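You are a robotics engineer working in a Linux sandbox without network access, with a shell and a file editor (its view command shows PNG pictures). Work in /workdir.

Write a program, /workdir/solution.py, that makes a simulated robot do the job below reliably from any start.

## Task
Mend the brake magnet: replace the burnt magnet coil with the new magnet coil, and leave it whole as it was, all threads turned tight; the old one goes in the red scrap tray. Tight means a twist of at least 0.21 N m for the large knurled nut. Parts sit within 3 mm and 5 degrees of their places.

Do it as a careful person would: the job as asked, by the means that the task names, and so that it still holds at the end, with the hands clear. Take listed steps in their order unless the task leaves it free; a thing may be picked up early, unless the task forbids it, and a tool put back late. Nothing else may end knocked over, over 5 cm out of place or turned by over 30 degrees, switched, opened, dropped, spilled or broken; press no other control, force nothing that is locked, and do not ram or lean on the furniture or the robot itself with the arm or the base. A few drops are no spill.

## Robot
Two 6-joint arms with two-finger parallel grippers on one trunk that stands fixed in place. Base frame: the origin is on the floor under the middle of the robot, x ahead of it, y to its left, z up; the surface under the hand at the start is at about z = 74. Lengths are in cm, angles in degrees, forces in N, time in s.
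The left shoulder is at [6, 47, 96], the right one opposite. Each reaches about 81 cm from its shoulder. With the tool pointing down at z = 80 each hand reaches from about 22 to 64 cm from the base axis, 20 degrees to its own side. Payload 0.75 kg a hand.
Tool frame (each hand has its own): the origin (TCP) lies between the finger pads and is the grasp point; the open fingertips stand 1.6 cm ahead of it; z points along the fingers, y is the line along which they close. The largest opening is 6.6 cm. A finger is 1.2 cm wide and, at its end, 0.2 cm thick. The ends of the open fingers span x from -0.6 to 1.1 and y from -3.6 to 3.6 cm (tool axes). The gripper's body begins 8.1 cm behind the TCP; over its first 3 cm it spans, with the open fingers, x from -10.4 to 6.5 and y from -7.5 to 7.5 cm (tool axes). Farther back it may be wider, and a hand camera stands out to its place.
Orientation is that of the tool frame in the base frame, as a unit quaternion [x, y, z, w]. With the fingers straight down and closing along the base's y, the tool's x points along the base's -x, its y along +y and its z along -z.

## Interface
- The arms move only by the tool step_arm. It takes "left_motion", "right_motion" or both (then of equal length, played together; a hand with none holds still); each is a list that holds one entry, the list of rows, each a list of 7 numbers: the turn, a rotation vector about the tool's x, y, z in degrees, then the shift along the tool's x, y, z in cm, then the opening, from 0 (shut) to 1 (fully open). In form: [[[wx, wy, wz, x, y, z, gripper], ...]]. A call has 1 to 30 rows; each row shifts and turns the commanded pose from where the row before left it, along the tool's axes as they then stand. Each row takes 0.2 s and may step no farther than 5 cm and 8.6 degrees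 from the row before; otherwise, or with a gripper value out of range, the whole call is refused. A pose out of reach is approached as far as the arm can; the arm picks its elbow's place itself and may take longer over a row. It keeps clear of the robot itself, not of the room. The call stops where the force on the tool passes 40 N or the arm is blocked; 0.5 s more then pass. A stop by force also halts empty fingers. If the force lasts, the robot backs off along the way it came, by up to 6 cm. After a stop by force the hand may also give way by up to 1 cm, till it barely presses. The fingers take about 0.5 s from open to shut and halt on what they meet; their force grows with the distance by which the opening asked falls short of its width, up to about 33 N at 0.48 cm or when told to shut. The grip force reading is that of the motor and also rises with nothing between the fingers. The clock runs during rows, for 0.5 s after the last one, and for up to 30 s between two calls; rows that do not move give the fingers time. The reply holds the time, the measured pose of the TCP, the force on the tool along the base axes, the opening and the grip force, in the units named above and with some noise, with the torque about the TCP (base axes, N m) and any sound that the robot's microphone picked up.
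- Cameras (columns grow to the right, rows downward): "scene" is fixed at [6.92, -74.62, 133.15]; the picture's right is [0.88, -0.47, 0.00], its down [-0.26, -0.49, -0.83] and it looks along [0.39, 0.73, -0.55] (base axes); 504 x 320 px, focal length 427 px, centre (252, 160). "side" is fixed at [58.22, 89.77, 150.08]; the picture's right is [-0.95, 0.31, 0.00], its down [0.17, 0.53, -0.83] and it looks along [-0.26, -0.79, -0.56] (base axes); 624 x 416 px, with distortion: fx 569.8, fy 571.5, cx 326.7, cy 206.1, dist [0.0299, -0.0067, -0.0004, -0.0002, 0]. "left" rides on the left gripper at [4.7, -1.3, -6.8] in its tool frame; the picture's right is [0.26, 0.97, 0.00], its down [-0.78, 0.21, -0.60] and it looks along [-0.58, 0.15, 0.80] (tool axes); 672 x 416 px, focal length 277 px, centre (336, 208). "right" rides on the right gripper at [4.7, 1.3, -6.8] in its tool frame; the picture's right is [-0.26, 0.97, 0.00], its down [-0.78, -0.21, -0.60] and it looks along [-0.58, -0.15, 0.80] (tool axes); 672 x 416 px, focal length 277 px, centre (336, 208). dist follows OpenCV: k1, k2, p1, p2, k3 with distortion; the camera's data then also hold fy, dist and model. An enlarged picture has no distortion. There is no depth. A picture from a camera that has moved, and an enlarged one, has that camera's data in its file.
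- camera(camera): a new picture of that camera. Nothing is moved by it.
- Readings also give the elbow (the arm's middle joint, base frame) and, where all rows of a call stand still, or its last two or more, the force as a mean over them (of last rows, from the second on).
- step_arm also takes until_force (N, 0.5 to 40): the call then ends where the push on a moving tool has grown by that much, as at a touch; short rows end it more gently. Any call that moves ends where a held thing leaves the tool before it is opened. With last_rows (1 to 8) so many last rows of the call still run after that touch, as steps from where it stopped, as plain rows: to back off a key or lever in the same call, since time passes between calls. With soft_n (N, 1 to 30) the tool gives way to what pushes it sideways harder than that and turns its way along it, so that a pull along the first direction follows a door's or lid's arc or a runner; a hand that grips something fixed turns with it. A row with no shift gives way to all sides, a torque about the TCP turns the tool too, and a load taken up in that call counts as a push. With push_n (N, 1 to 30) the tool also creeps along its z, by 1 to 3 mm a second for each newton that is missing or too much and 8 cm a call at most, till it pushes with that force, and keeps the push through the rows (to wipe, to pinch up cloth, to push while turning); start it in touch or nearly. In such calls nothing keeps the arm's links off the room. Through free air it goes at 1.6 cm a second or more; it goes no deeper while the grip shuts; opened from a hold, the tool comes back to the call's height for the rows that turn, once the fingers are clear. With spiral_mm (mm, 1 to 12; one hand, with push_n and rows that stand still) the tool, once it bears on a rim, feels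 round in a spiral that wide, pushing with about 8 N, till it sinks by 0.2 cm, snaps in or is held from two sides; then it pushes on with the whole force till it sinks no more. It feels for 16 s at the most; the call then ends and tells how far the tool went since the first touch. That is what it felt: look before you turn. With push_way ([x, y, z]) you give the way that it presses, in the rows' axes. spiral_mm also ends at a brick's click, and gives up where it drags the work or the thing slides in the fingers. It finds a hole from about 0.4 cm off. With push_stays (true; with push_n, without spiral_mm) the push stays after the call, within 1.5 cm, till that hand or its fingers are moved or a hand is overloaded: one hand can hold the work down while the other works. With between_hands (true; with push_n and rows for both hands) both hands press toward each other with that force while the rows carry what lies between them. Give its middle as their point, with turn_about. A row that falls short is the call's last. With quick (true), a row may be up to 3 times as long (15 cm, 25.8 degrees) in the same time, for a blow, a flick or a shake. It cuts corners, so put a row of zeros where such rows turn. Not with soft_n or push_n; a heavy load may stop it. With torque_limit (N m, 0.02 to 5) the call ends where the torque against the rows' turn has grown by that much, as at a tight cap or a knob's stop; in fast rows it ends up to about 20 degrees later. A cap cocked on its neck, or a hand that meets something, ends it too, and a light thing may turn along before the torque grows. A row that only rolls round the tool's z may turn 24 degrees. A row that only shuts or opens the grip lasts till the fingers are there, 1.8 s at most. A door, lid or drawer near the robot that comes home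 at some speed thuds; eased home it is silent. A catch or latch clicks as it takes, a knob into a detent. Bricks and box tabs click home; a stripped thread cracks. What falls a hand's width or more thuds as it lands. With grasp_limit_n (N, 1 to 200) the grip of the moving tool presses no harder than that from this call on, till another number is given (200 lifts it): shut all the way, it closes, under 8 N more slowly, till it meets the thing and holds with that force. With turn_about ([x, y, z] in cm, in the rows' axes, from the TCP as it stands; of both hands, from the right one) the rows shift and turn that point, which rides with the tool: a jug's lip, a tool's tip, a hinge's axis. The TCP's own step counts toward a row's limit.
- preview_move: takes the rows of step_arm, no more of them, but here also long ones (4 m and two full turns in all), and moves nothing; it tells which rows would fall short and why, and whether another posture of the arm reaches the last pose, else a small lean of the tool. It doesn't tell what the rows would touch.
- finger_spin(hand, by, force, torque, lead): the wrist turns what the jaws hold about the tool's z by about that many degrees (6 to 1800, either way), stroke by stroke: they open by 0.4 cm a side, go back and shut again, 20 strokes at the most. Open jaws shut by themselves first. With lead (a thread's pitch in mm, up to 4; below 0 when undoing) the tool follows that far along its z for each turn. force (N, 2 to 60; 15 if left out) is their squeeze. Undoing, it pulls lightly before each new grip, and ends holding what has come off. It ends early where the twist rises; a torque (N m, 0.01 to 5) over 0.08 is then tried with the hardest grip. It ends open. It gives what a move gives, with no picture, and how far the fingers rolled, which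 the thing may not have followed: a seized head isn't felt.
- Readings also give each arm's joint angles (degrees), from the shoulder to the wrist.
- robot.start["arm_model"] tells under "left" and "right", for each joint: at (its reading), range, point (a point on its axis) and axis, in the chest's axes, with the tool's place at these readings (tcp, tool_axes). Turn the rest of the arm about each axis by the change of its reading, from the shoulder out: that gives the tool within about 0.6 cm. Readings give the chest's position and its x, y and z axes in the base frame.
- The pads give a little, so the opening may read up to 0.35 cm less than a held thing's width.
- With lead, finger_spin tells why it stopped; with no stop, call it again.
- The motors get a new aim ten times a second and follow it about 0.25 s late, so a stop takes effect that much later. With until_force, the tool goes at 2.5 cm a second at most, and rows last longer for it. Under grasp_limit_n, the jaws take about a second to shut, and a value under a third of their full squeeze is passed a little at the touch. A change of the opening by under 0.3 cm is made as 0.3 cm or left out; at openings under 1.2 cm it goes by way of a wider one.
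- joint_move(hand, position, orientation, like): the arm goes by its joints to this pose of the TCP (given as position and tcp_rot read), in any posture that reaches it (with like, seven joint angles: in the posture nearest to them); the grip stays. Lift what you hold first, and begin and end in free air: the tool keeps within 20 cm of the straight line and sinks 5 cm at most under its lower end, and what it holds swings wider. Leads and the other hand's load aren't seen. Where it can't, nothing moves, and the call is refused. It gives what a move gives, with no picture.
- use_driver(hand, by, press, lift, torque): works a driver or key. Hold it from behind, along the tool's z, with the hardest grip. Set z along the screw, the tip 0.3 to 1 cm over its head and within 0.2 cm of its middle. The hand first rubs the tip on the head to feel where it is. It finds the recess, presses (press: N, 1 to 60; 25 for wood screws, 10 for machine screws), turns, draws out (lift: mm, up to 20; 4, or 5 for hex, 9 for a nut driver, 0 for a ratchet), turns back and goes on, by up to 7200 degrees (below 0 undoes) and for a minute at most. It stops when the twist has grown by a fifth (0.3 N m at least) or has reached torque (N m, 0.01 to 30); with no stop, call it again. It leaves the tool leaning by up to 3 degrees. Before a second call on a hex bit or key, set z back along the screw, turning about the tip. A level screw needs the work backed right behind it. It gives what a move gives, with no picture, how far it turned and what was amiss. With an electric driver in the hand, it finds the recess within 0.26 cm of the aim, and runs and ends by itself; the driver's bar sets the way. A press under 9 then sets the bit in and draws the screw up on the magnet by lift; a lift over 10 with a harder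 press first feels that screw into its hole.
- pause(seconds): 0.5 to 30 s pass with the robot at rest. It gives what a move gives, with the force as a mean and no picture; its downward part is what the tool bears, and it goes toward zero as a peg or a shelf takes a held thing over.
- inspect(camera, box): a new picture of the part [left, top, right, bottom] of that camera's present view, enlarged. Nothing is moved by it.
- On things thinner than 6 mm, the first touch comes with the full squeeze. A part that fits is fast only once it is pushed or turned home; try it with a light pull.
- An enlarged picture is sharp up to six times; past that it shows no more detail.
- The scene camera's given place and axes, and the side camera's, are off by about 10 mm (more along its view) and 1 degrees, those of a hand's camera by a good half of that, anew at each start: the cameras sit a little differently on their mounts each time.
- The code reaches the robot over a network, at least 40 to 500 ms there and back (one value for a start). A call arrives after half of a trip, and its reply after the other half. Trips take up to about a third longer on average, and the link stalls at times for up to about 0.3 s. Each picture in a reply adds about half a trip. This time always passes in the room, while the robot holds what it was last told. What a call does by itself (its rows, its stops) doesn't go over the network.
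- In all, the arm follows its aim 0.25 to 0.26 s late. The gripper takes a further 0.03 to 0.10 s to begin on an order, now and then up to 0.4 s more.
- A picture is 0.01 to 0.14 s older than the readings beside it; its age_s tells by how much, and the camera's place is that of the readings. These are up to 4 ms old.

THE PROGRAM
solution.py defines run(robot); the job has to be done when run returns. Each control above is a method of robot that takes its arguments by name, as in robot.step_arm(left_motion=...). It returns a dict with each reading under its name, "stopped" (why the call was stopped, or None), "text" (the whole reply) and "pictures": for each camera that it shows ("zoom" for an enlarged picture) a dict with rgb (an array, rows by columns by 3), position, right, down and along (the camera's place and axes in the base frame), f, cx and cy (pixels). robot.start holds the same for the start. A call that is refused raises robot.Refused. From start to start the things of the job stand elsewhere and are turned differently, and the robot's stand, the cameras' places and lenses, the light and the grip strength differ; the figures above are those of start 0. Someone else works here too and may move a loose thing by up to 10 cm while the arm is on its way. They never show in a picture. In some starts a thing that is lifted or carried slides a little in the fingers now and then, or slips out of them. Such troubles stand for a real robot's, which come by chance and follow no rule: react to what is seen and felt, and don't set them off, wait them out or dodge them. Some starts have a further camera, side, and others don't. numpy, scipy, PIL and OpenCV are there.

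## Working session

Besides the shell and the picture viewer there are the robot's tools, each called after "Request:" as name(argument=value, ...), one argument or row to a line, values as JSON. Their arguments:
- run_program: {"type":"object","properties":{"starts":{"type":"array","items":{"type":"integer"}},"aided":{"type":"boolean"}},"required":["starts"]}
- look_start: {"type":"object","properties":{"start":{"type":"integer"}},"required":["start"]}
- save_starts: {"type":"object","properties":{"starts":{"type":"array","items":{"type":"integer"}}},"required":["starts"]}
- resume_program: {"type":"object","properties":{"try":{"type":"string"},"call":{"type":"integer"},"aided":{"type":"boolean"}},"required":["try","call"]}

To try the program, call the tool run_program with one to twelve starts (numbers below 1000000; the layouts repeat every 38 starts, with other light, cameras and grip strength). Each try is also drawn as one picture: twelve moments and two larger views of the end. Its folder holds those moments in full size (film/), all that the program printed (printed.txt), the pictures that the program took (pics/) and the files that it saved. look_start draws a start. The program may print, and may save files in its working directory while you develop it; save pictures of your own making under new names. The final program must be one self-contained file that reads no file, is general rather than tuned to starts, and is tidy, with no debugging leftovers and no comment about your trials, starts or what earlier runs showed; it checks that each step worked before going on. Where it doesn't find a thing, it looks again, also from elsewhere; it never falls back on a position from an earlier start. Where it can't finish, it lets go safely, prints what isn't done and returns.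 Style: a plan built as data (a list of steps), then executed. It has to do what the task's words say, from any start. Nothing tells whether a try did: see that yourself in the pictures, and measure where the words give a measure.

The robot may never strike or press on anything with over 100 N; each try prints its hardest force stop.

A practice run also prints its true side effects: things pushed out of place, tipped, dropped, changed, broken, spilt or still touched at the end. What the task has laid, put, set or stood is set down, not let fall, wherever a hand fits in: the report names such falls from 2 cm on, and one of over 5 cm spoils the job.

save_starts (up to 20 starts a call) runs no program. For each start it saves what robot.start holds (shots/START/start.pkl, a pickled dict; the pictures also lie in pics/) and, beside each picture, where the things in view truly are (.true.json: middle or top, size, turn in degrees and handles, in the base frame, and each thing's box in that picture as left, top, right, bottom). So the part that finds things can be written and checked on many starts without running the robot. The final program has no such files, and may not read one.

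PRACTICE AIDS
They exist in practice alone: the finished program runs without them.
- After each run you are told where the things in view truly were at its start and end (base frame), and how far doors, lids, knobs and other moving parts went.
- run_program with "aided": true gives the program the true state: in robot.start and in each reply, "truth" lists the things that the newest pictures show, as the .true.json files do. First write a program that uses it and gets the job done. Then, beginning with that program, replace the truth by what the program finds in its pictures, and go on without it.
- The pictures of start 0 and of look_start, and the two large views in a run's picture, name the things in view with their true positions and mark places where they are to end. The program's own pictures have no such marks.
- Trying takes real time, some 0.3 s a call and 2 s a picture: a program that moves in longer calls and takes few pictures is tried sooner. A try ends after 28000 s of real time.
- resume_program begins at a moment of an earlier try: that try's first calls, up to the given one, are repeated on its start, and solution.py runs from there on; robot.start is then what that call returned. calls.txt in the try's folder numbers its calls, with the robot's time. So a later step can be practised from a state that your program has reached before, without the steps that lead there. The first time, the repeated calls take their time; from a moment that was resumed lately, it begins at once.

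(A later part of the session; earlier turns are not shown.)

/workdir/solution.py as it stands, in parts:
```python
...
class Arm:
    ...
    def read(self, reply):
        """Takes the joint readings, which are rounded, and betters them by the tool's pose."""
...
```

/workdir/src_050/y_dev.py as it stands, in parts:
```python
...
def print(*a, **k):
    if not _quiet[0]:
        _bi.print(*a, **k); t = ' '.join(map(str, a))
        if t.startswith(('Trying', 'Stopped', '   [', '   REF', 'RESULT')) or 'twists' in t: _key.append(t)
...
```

```bash
cd /workdir && n=$(grep -n "holds against" solution.py | head -1 | cut -d: -f1); sed -n "$((n-95)),\$p" solution.py
```

```text
                    else all(self.lower(arm, goal(depth) @ arm.hold) for depth in depths)):
                break
            arm.go(lifted(arm.tool, 0.5), goal(STUD_TOP + 1.5), pace=1, learn=False)
            arm.go(arm.beside(goal(STUD_TOP)))
            self.sight(arm, FRAME)
            arm.go(goal(STUD_TOP + 1.5))
        else:
            raise Trouble(f"the {part.name} does not go onto the stud")
        self.seated[part] = part.seat
        self.release(arm)
        self.check_seat(arm, part)

    def shortfall(self, arm, at):
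        """How far the held part is above a pose."""
        return (arm.tool @ arm.hold)[2, 3] - at[2, 3]

    def lower(self, arm, at, wriggle=(0.12, 0.24, 0.36)):
        """Lowers the held part till it is as deep as a pose, feeling round in circles where it catches."""
        def push(beyond):
            arm.go(lifted(at, -beyond) @ inv(arm.hold), pace=0.6, learn=False)

        push(0.2)
        if self.shortfall(arm, at) > 0.3:
            self.look_at_hold(arm)
            push(0.45)
        for radius in wriggle:
            caught = self.shortfall(arm, at)
            if caught > 0.35:
                arm.go(*(pose((*radius * heading(angle), caught)) @ spun(at, 10 * DEG * radius * np.sin(1.5 * angle))
                         @ inv(arm.hold) for angle in np.arange(16) * np.pi / 4), learn=False, press=6)
                if self.shortfall(arm, at) < caught - 0.15:
                    push(0.3)
        self.check_grip(arm)
        return self.shortfall(arm, at) < 0.4

    def release(self, arm):
        arm.held = None
        arm.set_opening(arm.opening + 1.7)
        arm.go(lifted(arm.tool, 2.5), lifted(arm.tool, 5.5), pace=1.5)

    # ------------------------------------------------------------ the thread

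    def regrip(self, arm, twist):
        """Opens, rolls to a twist and centres on the nut, keeping the fingertips well over the plate."""
        pinch = NUT.pinches[0]
        arm.roll(twist - arm.twist, pinch.width + 1.3, rise=1.8)
        position = moved(self.at[FRAME], np.add(pinch.point, (0, 0, max(self.seated[NUT], NUT.seat + 0.35))))
        miss = arm.settle(tool_pose(position, yaw_of(arm.tool) + np.pi), 0.15, slack=0.2)
        if norm(miss[:2]) > 0.45 or miss[2] > 0.7:
            raise Trouble("the fingers do not get round the nut")

    def turn_nut(self, arm, angle, **options):
        """Turns the nut between the fingers; tells whether a torque limit ended that."""
        resisted = arm.roll(angle, 0, **options)
        if not arm.grips(NUT.pinches[0]):
            raise Trouble("the nut is not in the fingers")
        return resisted

    def comes_off(self, arm):
        """Pulls on what the hand holds till it either follows or resists."""
        start = arm.tool
        with suppress(Trouble):
            for pull in (0.7, 1.3, 1.9, 2.5):
                arm.go(lifted(start, pull), learn=False)
                if arm.pull > 13:
                    break
                if arm.tool[2, 3] - start[2, 3] > 0.6:
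                    return True
        return False

    def unscrew(self, arm):
        for _ in range(16):
            self.regrip(arm, MOST_TWIST)
            self.turn_nut(arm, -STROKE)
            self.seated[NUT] = min(self.seated[NUT] + STROKE_RISE, STUD_TOP)
            if self.seated[NUT] > STUD_TOP - 0.25 and self.comes_off(arm):
                return
        raise Trouble("the nut does not come off")

    def screw_on(self, arm, goal):
        """Starts the nut on its thread and turns it tight; tells False where the thread didn't take."""
        arm.go(lifted(goal, -0.35), pace=0.6, learn=False)
        self.turn_nut(arm, STROKE)
        if self.comes_off(arm):
            arm.roll(-STROKE, 0)
            return False
        arm.held, self.seated[NUT], twists = None, STUD_TOP - 0.15, [0]
        for _ in range(16):
            self.seated[NUT] = max(self.seated[NUT] - STROKE_RISE, NUT.seat)
            pace = 12 * DEG if self.seated[NUT] < NUT.seat + 0.25 else 23 * DEG
            try:
                self.regrip(arm, -MOST_TWIST)
                if self.turn_nut(arm, STROKE, pace=pace, torque_limit=0.15):
                    twists.append(self.twist_borne(arm))
                    if twists[-1] > AMPLE or min(twists[-2:]) > TIGHT:
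                        print(f"The nut holds against {twists[-1]:.2f} N m")
                        return True
            except Trouble as trouble:
                print(f"Trying again: {trouble}")
                self.release(arm)
                self.sight(arm, FRAME)
        raise Trouble("the nut does not get tight")

    def twist_borne(self, arm):
        """Turns the nut on in small steps from a fresh grip; returns the most twist that it holds against."""
        self.regrip(arm, 0)
        most = 0
        for _ in range(6):
            self.turn_nut(arm, 4 * DEG)
            arm.play([STILL] * 4)
            most = max(most, arm.torque)
            if most > AMPLE:
                break
        return most


PLAN = [
    ("look over the bench", Job.survey),
    ("take off the nut", Job.move, NUT, BENCH),
    ("take off the yoke plate", Job.move, PLATE, BENCH),
    ("put the burnt coil in the scrap tray", Job.move, BURNT_COIL, TRAY),
    ("fit the new coil", Job.move, NEW_COIL, FRAME),
    ("refit the yoke plate", Job.move, PLATE, FRAME),
    ("screw the nut on tight", Job.move, NUT, FRAME),
    ("take the hands clear", Job.withdraw),
]


def run(robot):
    job = Job(robot)
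    for index, (title, action, *arguments) in enumerate(PLAN):
        try:
            action(job, *arguments)
        except (Trouble, Missing, robot.Refused) as reason:
            print(f"Stopped: {reason}. Not done: " + "; ".join(step[0] for step in PLAN[index:]))
            for last_act in (job.let_go, job.withdraw):
                with suppress(Trouble, Missing, robot.Refused):
                    last_act()
            return
        print("Done:", title)
```

```bash
cd /workdir && python3 - <<'E'
import cv2,glob,numpy as np
ims=[]
for s in (1040,1042,1045,1038,1046,1047):
    f=sorted(glob.glob(f'runs/052_start{s}/pics/*.png'))[-1]
    im=cv2.imread(f); h,w=im.shape[:2]; k=420/max(h,w)
    im=cv2.resize(im,None,fx=k,fy=k,interpolation=cv2.INTER_AREA)
    c=np.zeros((420,420,3),np.uint8); c[:im.shape[0],:im.shape[1]]=im
    cv2.putText(c,str(s),(4,18),0,0.6,(0,255,255),2); ims.append(c)
cv2.imwrite('v/a.png',np.vstack([np.hstack(ims[:3]),np.hstack(ims[3:])]))
E
grep -n "^TIGHT\|^AMPLE\|^STROKE\|TIGHT, AMPLE\|^MOST_TWIST" solution.py
```

```text
445:MOST_TWIST = 155 * DEG
1344:STROKE = 2 * MOST_TWIST
1345:STROKE_RISE = PITCH * STROKE / (2 * np.pi)
1346:TIGHT, AMPLE = 0.28, 0.35  # N m to be read twice, or once; over what is asked, as the reading holds some friction
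```

View /workdir/v/a.png

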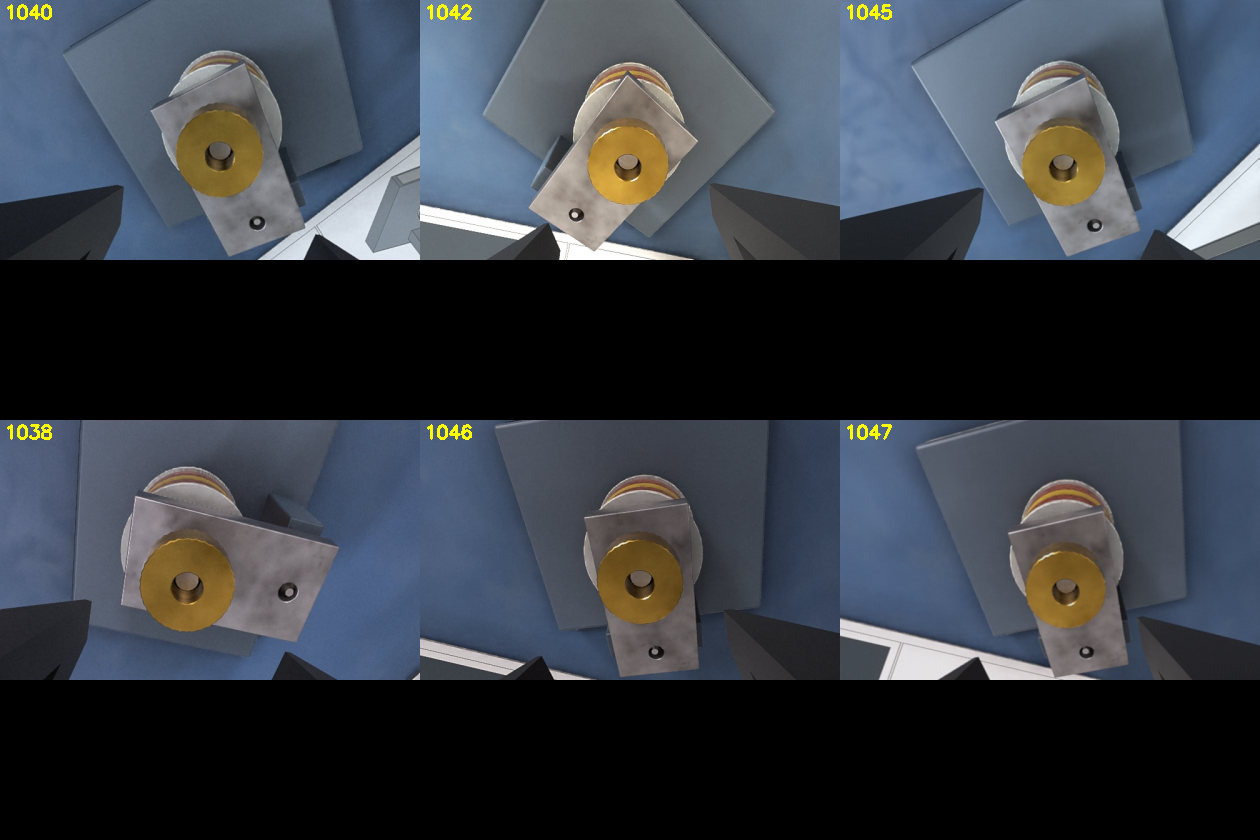

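```bash
cd /workdir && grep -n "^PITCH" solution.py; cat tw.py; ls -d runs/044* runs/045* | head -30; f=$(ls -d runs/044* | head -1); wc -l $f/printed.txt; tail -45 $f/printed.txt | cut -c1-220; ls exp
```

```text
import pickle,sys,numpy as np
from scipy.spatial.transform import Rotation as R
run,lo,hi=sys.argv[1],int(sys.argv[2]),int(sys.argv[3])
L=pickle.load(open(f'runs/{run}/log.pkl','rb'))
for i in range(lo,min(hi,len(L))):
    n,k,r=L[i]
    if n!='step_arm':
        t={x['name']:x for x in r.get('truth',[])}.get('large knurled nut'); print(i,n,t and (t['centre'],t['yaw'])); continue
    h='left' if 'left_motion' in k else 'right'
    rows=np.array(k[h+'_motion'][0])
    print(i,f"rows {len(rows)} roll {rows[:,2].sum():.0f} grip {rows[-1,6]:.2f} | q7 {r[h+'_joint angles'][-1]} z {r[h+'_position'][2]} w {r[h+'_gripper_width']} F {r[h+'_force']} T {r[h+'_ft_torque']}",(r['stopped'] or '')[:50])
runs/044_start176
runs/044_start177
runs/044_start178
runs/044_start179
runs/044_start180
runs/044_start181
runs/044_start182
runs/044_start183
runs/044_start184
runs/044_start185
runs/044_start186
runs/044_start187
runs/045_start188
runs/045_start189
runs/045_start190
runs/045_start191
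runs/045_start192
runs/045_start193
runs/045_start194
runs/045_start195
runs/045_start196
runs/045_start197
runs/045_start198
runs/045_start199
93 runs/044_start176/printed.txt
117@282 settle 0.05 miss [ 0.01 -0.03  0.  ]
118@283 lower True to 8.80 rel [ 0.14  0.02  8.56] tilt 0.3 yaw 25.0
119@285 lower True to 7.15 rel [ 0.1   0.05  6.95] tilt 0.3 yaw 25.1
120@286 lower True to 5.50 rel [ 0.06  0.09  5.34] tilt 0.3 yaw 25.3
121@288 lower True to 3.85 rel [ 0.    0.03  3.89] tilt 0.2 yaw 25.0
122@290 lower True to 2.20 rel [-0.02  0.04  2.3 ] tilt 0.3 yaw 25.3
125@294 confirm magnet frame r True m0.56/0.56/330 [ 43.51   2.92  74.  ] y8.1 t0 T[42.8, 3.1, 78.7] -84.0 0
125@294 check_seat m0.67/0.67/111 [ 0.    0.    0.04] [-0.03 -0.28 -0.  ] T[42.8, 3.1, 78.7] -132.0 0
Done: fit the new coil
125@294 next_leg ===== yoke plate > magnet frame left pinch 0 lean -7 turn 0 efforts 0.5 1.9 tilt 0 
128@302 confirm yoke plate l True m0.77/0.77/235 [ 48.44  45.58  74.52] y0.1 t0 T[49.3, 46.0, 74.5] -92.0 0
130@305 confirm yoke plate l True m0.87/0.87/203 [ 48.67  45.5   74.52] y0.1 t0 T[49.3, 46.0, 74.5] -92.0 0
139@319 check_hold [ 1.49 -0.01  1.76] lean -7.5 rel [-0.83  5.81 11.56] tilt 0.2 yaw 0.0 T[44.3, 9.0, 86.2] -84.0 1
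139@319 confirm magnet frame l True m0.60/0.60/375 [ 42.04   2.81  74.  ] y9.1 t0 T[42.8, 3.1, 78.7] -84.0 0
140@319 check_hold [ 1.48 -0.01  1.76] lean -7.5 rel [  0.78   5.59  11.65] tilt 0.2 yaw -0.8 T[44.3, 9.0, 86.1] -84.0 0
140@319 confirm magnet frame l True m0.65/0.65/380 [ 42.02   2.73  74.  ] y9.6 t0 T[42.8, 3.1, 78.7] -84.0 0
143@325 check_hold [ 1.47 -0.    1.77] lean -7.4 rel [-0.06 -0.04 10.25] tilt 0.1 yaw -0.2 T[44.5, 3.2, 84.9] -83.0 0
143@325 confirm magnet frame l True m0.76/0.76/273 [ 41.83   2.65  74.  ] y8.6 t0 T[42.8, 3.1, 78.7] -84.0 0
144@328 settle 0.05 miss [ 0.01  0.01 -0.02]
145@330 lower True to 8.80 rel [ 0.04  0.08  8.58] tilt 0.3 yaw 0.0
146@331 lower True to 7.38 rel [ 0.05  0.03  7.36] tilt 0.3 yaw -0.0
149@335 confirm magnet frame l True m0.70/0.70/508 [ 41.85   2.68  74.  ] y8.5 t0 T[42.8, 3.1, 78.7] -84.0 0
149@335 check_seat m0.87/0.87/233 [-0.02 -0.02  0.04] [-0.88  0.7   0.02] T[44.3, 3.3, 81.8] -84.0 0
Done: refit the yoke plate
149@335 next_leg ===== knurled nut > magnet frame left pinch 0 lean -0 turn 0 efforts 0.1 0.2 tilt 0 
151@342 confirm knurled nut l True m0.63/0.63/106 [ 36.97  43.4   75.27] y-0.0 t0 T[37.5, 43.8, 75.0] 98.0 0
153@344 confirm knurled nut l True m0.85/0.85/106 [ 36.91  43.43  75.27] y-0.0 t0 T[37.5, 43.8, 75.0] 98.0 0
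159@356 check_hold [ 0.01 -0.01  2.24] lean 1.0 rel [-5.16 -2.87 11.22] tilt 0.8 yaw -59.9 T[38.1, -0.6, 86.4] 48.0 0
159@356 confirm magnet frame l True m0.73/0.73/548 [ 41.56   3.11  74.  ] y8.7 t0 T[42.8, 3.1, 78.7] -84.0 0
160@356 check_hold [ 0.05 -0.02  2.19] lean 0.5 rel [-5.03 -3.23 11.36] tilt 0.2 yaw -60.0 T[38.1, -0.6, 86.3] 48.0 0
160@356 confirm magnet frame l True m0.63/0.63/547 [ 41.56   3.04  74.  ] y8.8 t0 T[42.8, 3.1, 78.7] -84.0 0
165@366 check_hold [ 0.06 -0.02  2.14] lean 0.6 rel [ 0.04 -0.02 10.32] tilt 0.2 yaw 95.3 T[42.6, 3.4, 85.3] -156.0 2
165@366 confirm magnet frame l True m0.70/0.70/357 [ 41.8    2.73  74.  ] y8.5 t0 T[42.8, 3.1, 78.7] -84.0 0
171@374 settle 0.05 miss [-0.09  0.   -0.15]
174@380 comes_off False z 85.54
   [198 step_arm t=458.0] stopped in row 23 (left hand): the torque grew by the amount asked; the commanded pose is  []
209@473 twist_borne 0.47 seated 8.45 w 2.97 twists [-0.29 -0.02  0.04  0.01  0.08  0.09  0.25  0.23  0.38  0.3   0.49  0.48]
The nut holds against 0.47 N m
212@477 confirm magnet frame l True m0.59/0.59/669 [ 41.79   2.77  74.  ] y8.8 t0 T[42.8, 3.1, 78.7] -84.0 0
212@477 check_seat m0.85/0.85/105 [-0.01 -0.01  0.06] [-0.69 -0.23 -0.  ] T[42.8, 3.1, 83.4] -170.0 0
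Done: screw the nut on tight
Done: take the hands clear
                                                                                                                                                                                                                            
Trying again: the new coil is not where it was
209@473 twist_borne 0.47 seated 8.45 w 2.97 twists [-0.29 -0.02  0.04  0.01  0.08  0.09  0.25  0.23  0.38  0.3   0.49  0.48]
drop.py
e15.py
e16.py
e19.py
e20.py
e21.py
e22.py
r.py
x28.py
x32.py
x35.py
x37.py
x38.py
x46.py
x47.py
x48.py
x49.py
```

```bash
cd /workdir && grep -n "PITCH" solution.py | head -3; python3 - <<'E'
import glob,re
print("run, nut yaw rel. frame when held over the stud, at the end, difference")
for d in sorted(glob.glob('runs/04[45]_start*')):
    t=open(d+'/printed.txt').read()
    if 'screw the nut on tight' not in t or 'Done: screw' not in t: continue
    seg=t[t.index('Done: refit the yoke plate'):]
    holds=re.findall(r'check_hold .*T\[(.*?)\] (-?[\d.]+)',seg)
    end=re.findall(r'check_seat .*T\[(.*?)\] (-?[\d.]+)',seg)[-1]
    fr=float(re.findall(r'confirm magnet frame.*T\[.*?\] (-?[\d.]+)',seg)[-1])
    a=(float(holds[-1][1])-fr+180)%360-180; b=(float(end[1])-fr+180)%360-180
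    tb=re.findall(r'twist_borne ([\d.]+)',seg)
    print(d[5:],round(a),round(b),round((b-a+180)%360-180),end[0],tb[:3])
E
```

```text
241:STUD_TOP, PITCH, TRAY_FLOOR = 9.5, 0.15, 0.4
1345:STROKE_RISE = PITCH * STROKE / (2 * np.pi)
run, nut yaw rel. frame when held over the stud, at the end, difference
044_start176 -72 -86 -14 42.8, 3.1, 83.4 ['0.47', '0.47']
044_start177 -39 -60 -21 47.1, 9.4, 83.4 ['0.43', '0.43']
044_start178 -61 -82 -21 34.8, -13.0, 83.4 ['0.45', '0.45']
044_start179 -58 -82 -24 43.9, 8.0, 83.4 ['0.45', '0.45']
044_start180 -56 -73 -17 50.7, 10.4, 83.4 ['0.42', '0.42']
044_start181 70 51 -19 38.1, 7.5, 83.4 ['0.50', '0.50']
044_start182 -52 -74 -22 43.1, -10.7, 83.4 ['0.31', '0.53', '0.31']
044_start183 -129 -150 -21 37.5, -10.5, 83.4 ['0.52', '0.52']
044_start184 151 130 -21 33.7, 6.5, 83.4 ['0.40', '0.40']
044_start185 -59 -73 -14 35.3, 1.3, 83.4 ['0.38', '0.38']
044_start186 -128 -143 -15 39.2, -13.5, 83.4 ['0.37', '0.37']
044_start187 5 -52 -57 47.1, -4.1, 83.4 ['0.40', '0.40']
045_start188 -68 -85 -17 44.1, 6.7, 83.4 ['0.36', '0.36']
045_start189 -55 -76 -21 46.4, -4.2, 83.4 ['0.37', '0.37']
045_start190 -56 -75 -19 36.7, -4.9, 83.4 ['0.37', '0.37']
045_start191 -50 -69 -19 39.7, -4.2, 83.4 ['0.38', '0.38']
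045_start192 -21 -43 -22 34.7, -8.5, 83.4 ['0.52', '0.52']
045_start193 -60 -82 -22 37.0, -9.5, 83.4 ['0.36', '0.36']
045_start195 12 -11 -23 44.2, 5.3, 83.4 ['0.47', '0.47']
045_start196 -69 -92 -23 38.0, -18.2, 83.4 ['0.50', '0.50']
045_start197 -49 -69 -20 43.0, -4.3, 83.4 ['0.38', '0.38']
045_start198 -61 -85 -24 44.9, 4.5, 83.4 ['0.38', '0.38']
045_start199 -60 -77 -17 42.6, -3.1, 83.4 ['0.40', '0.40']
```

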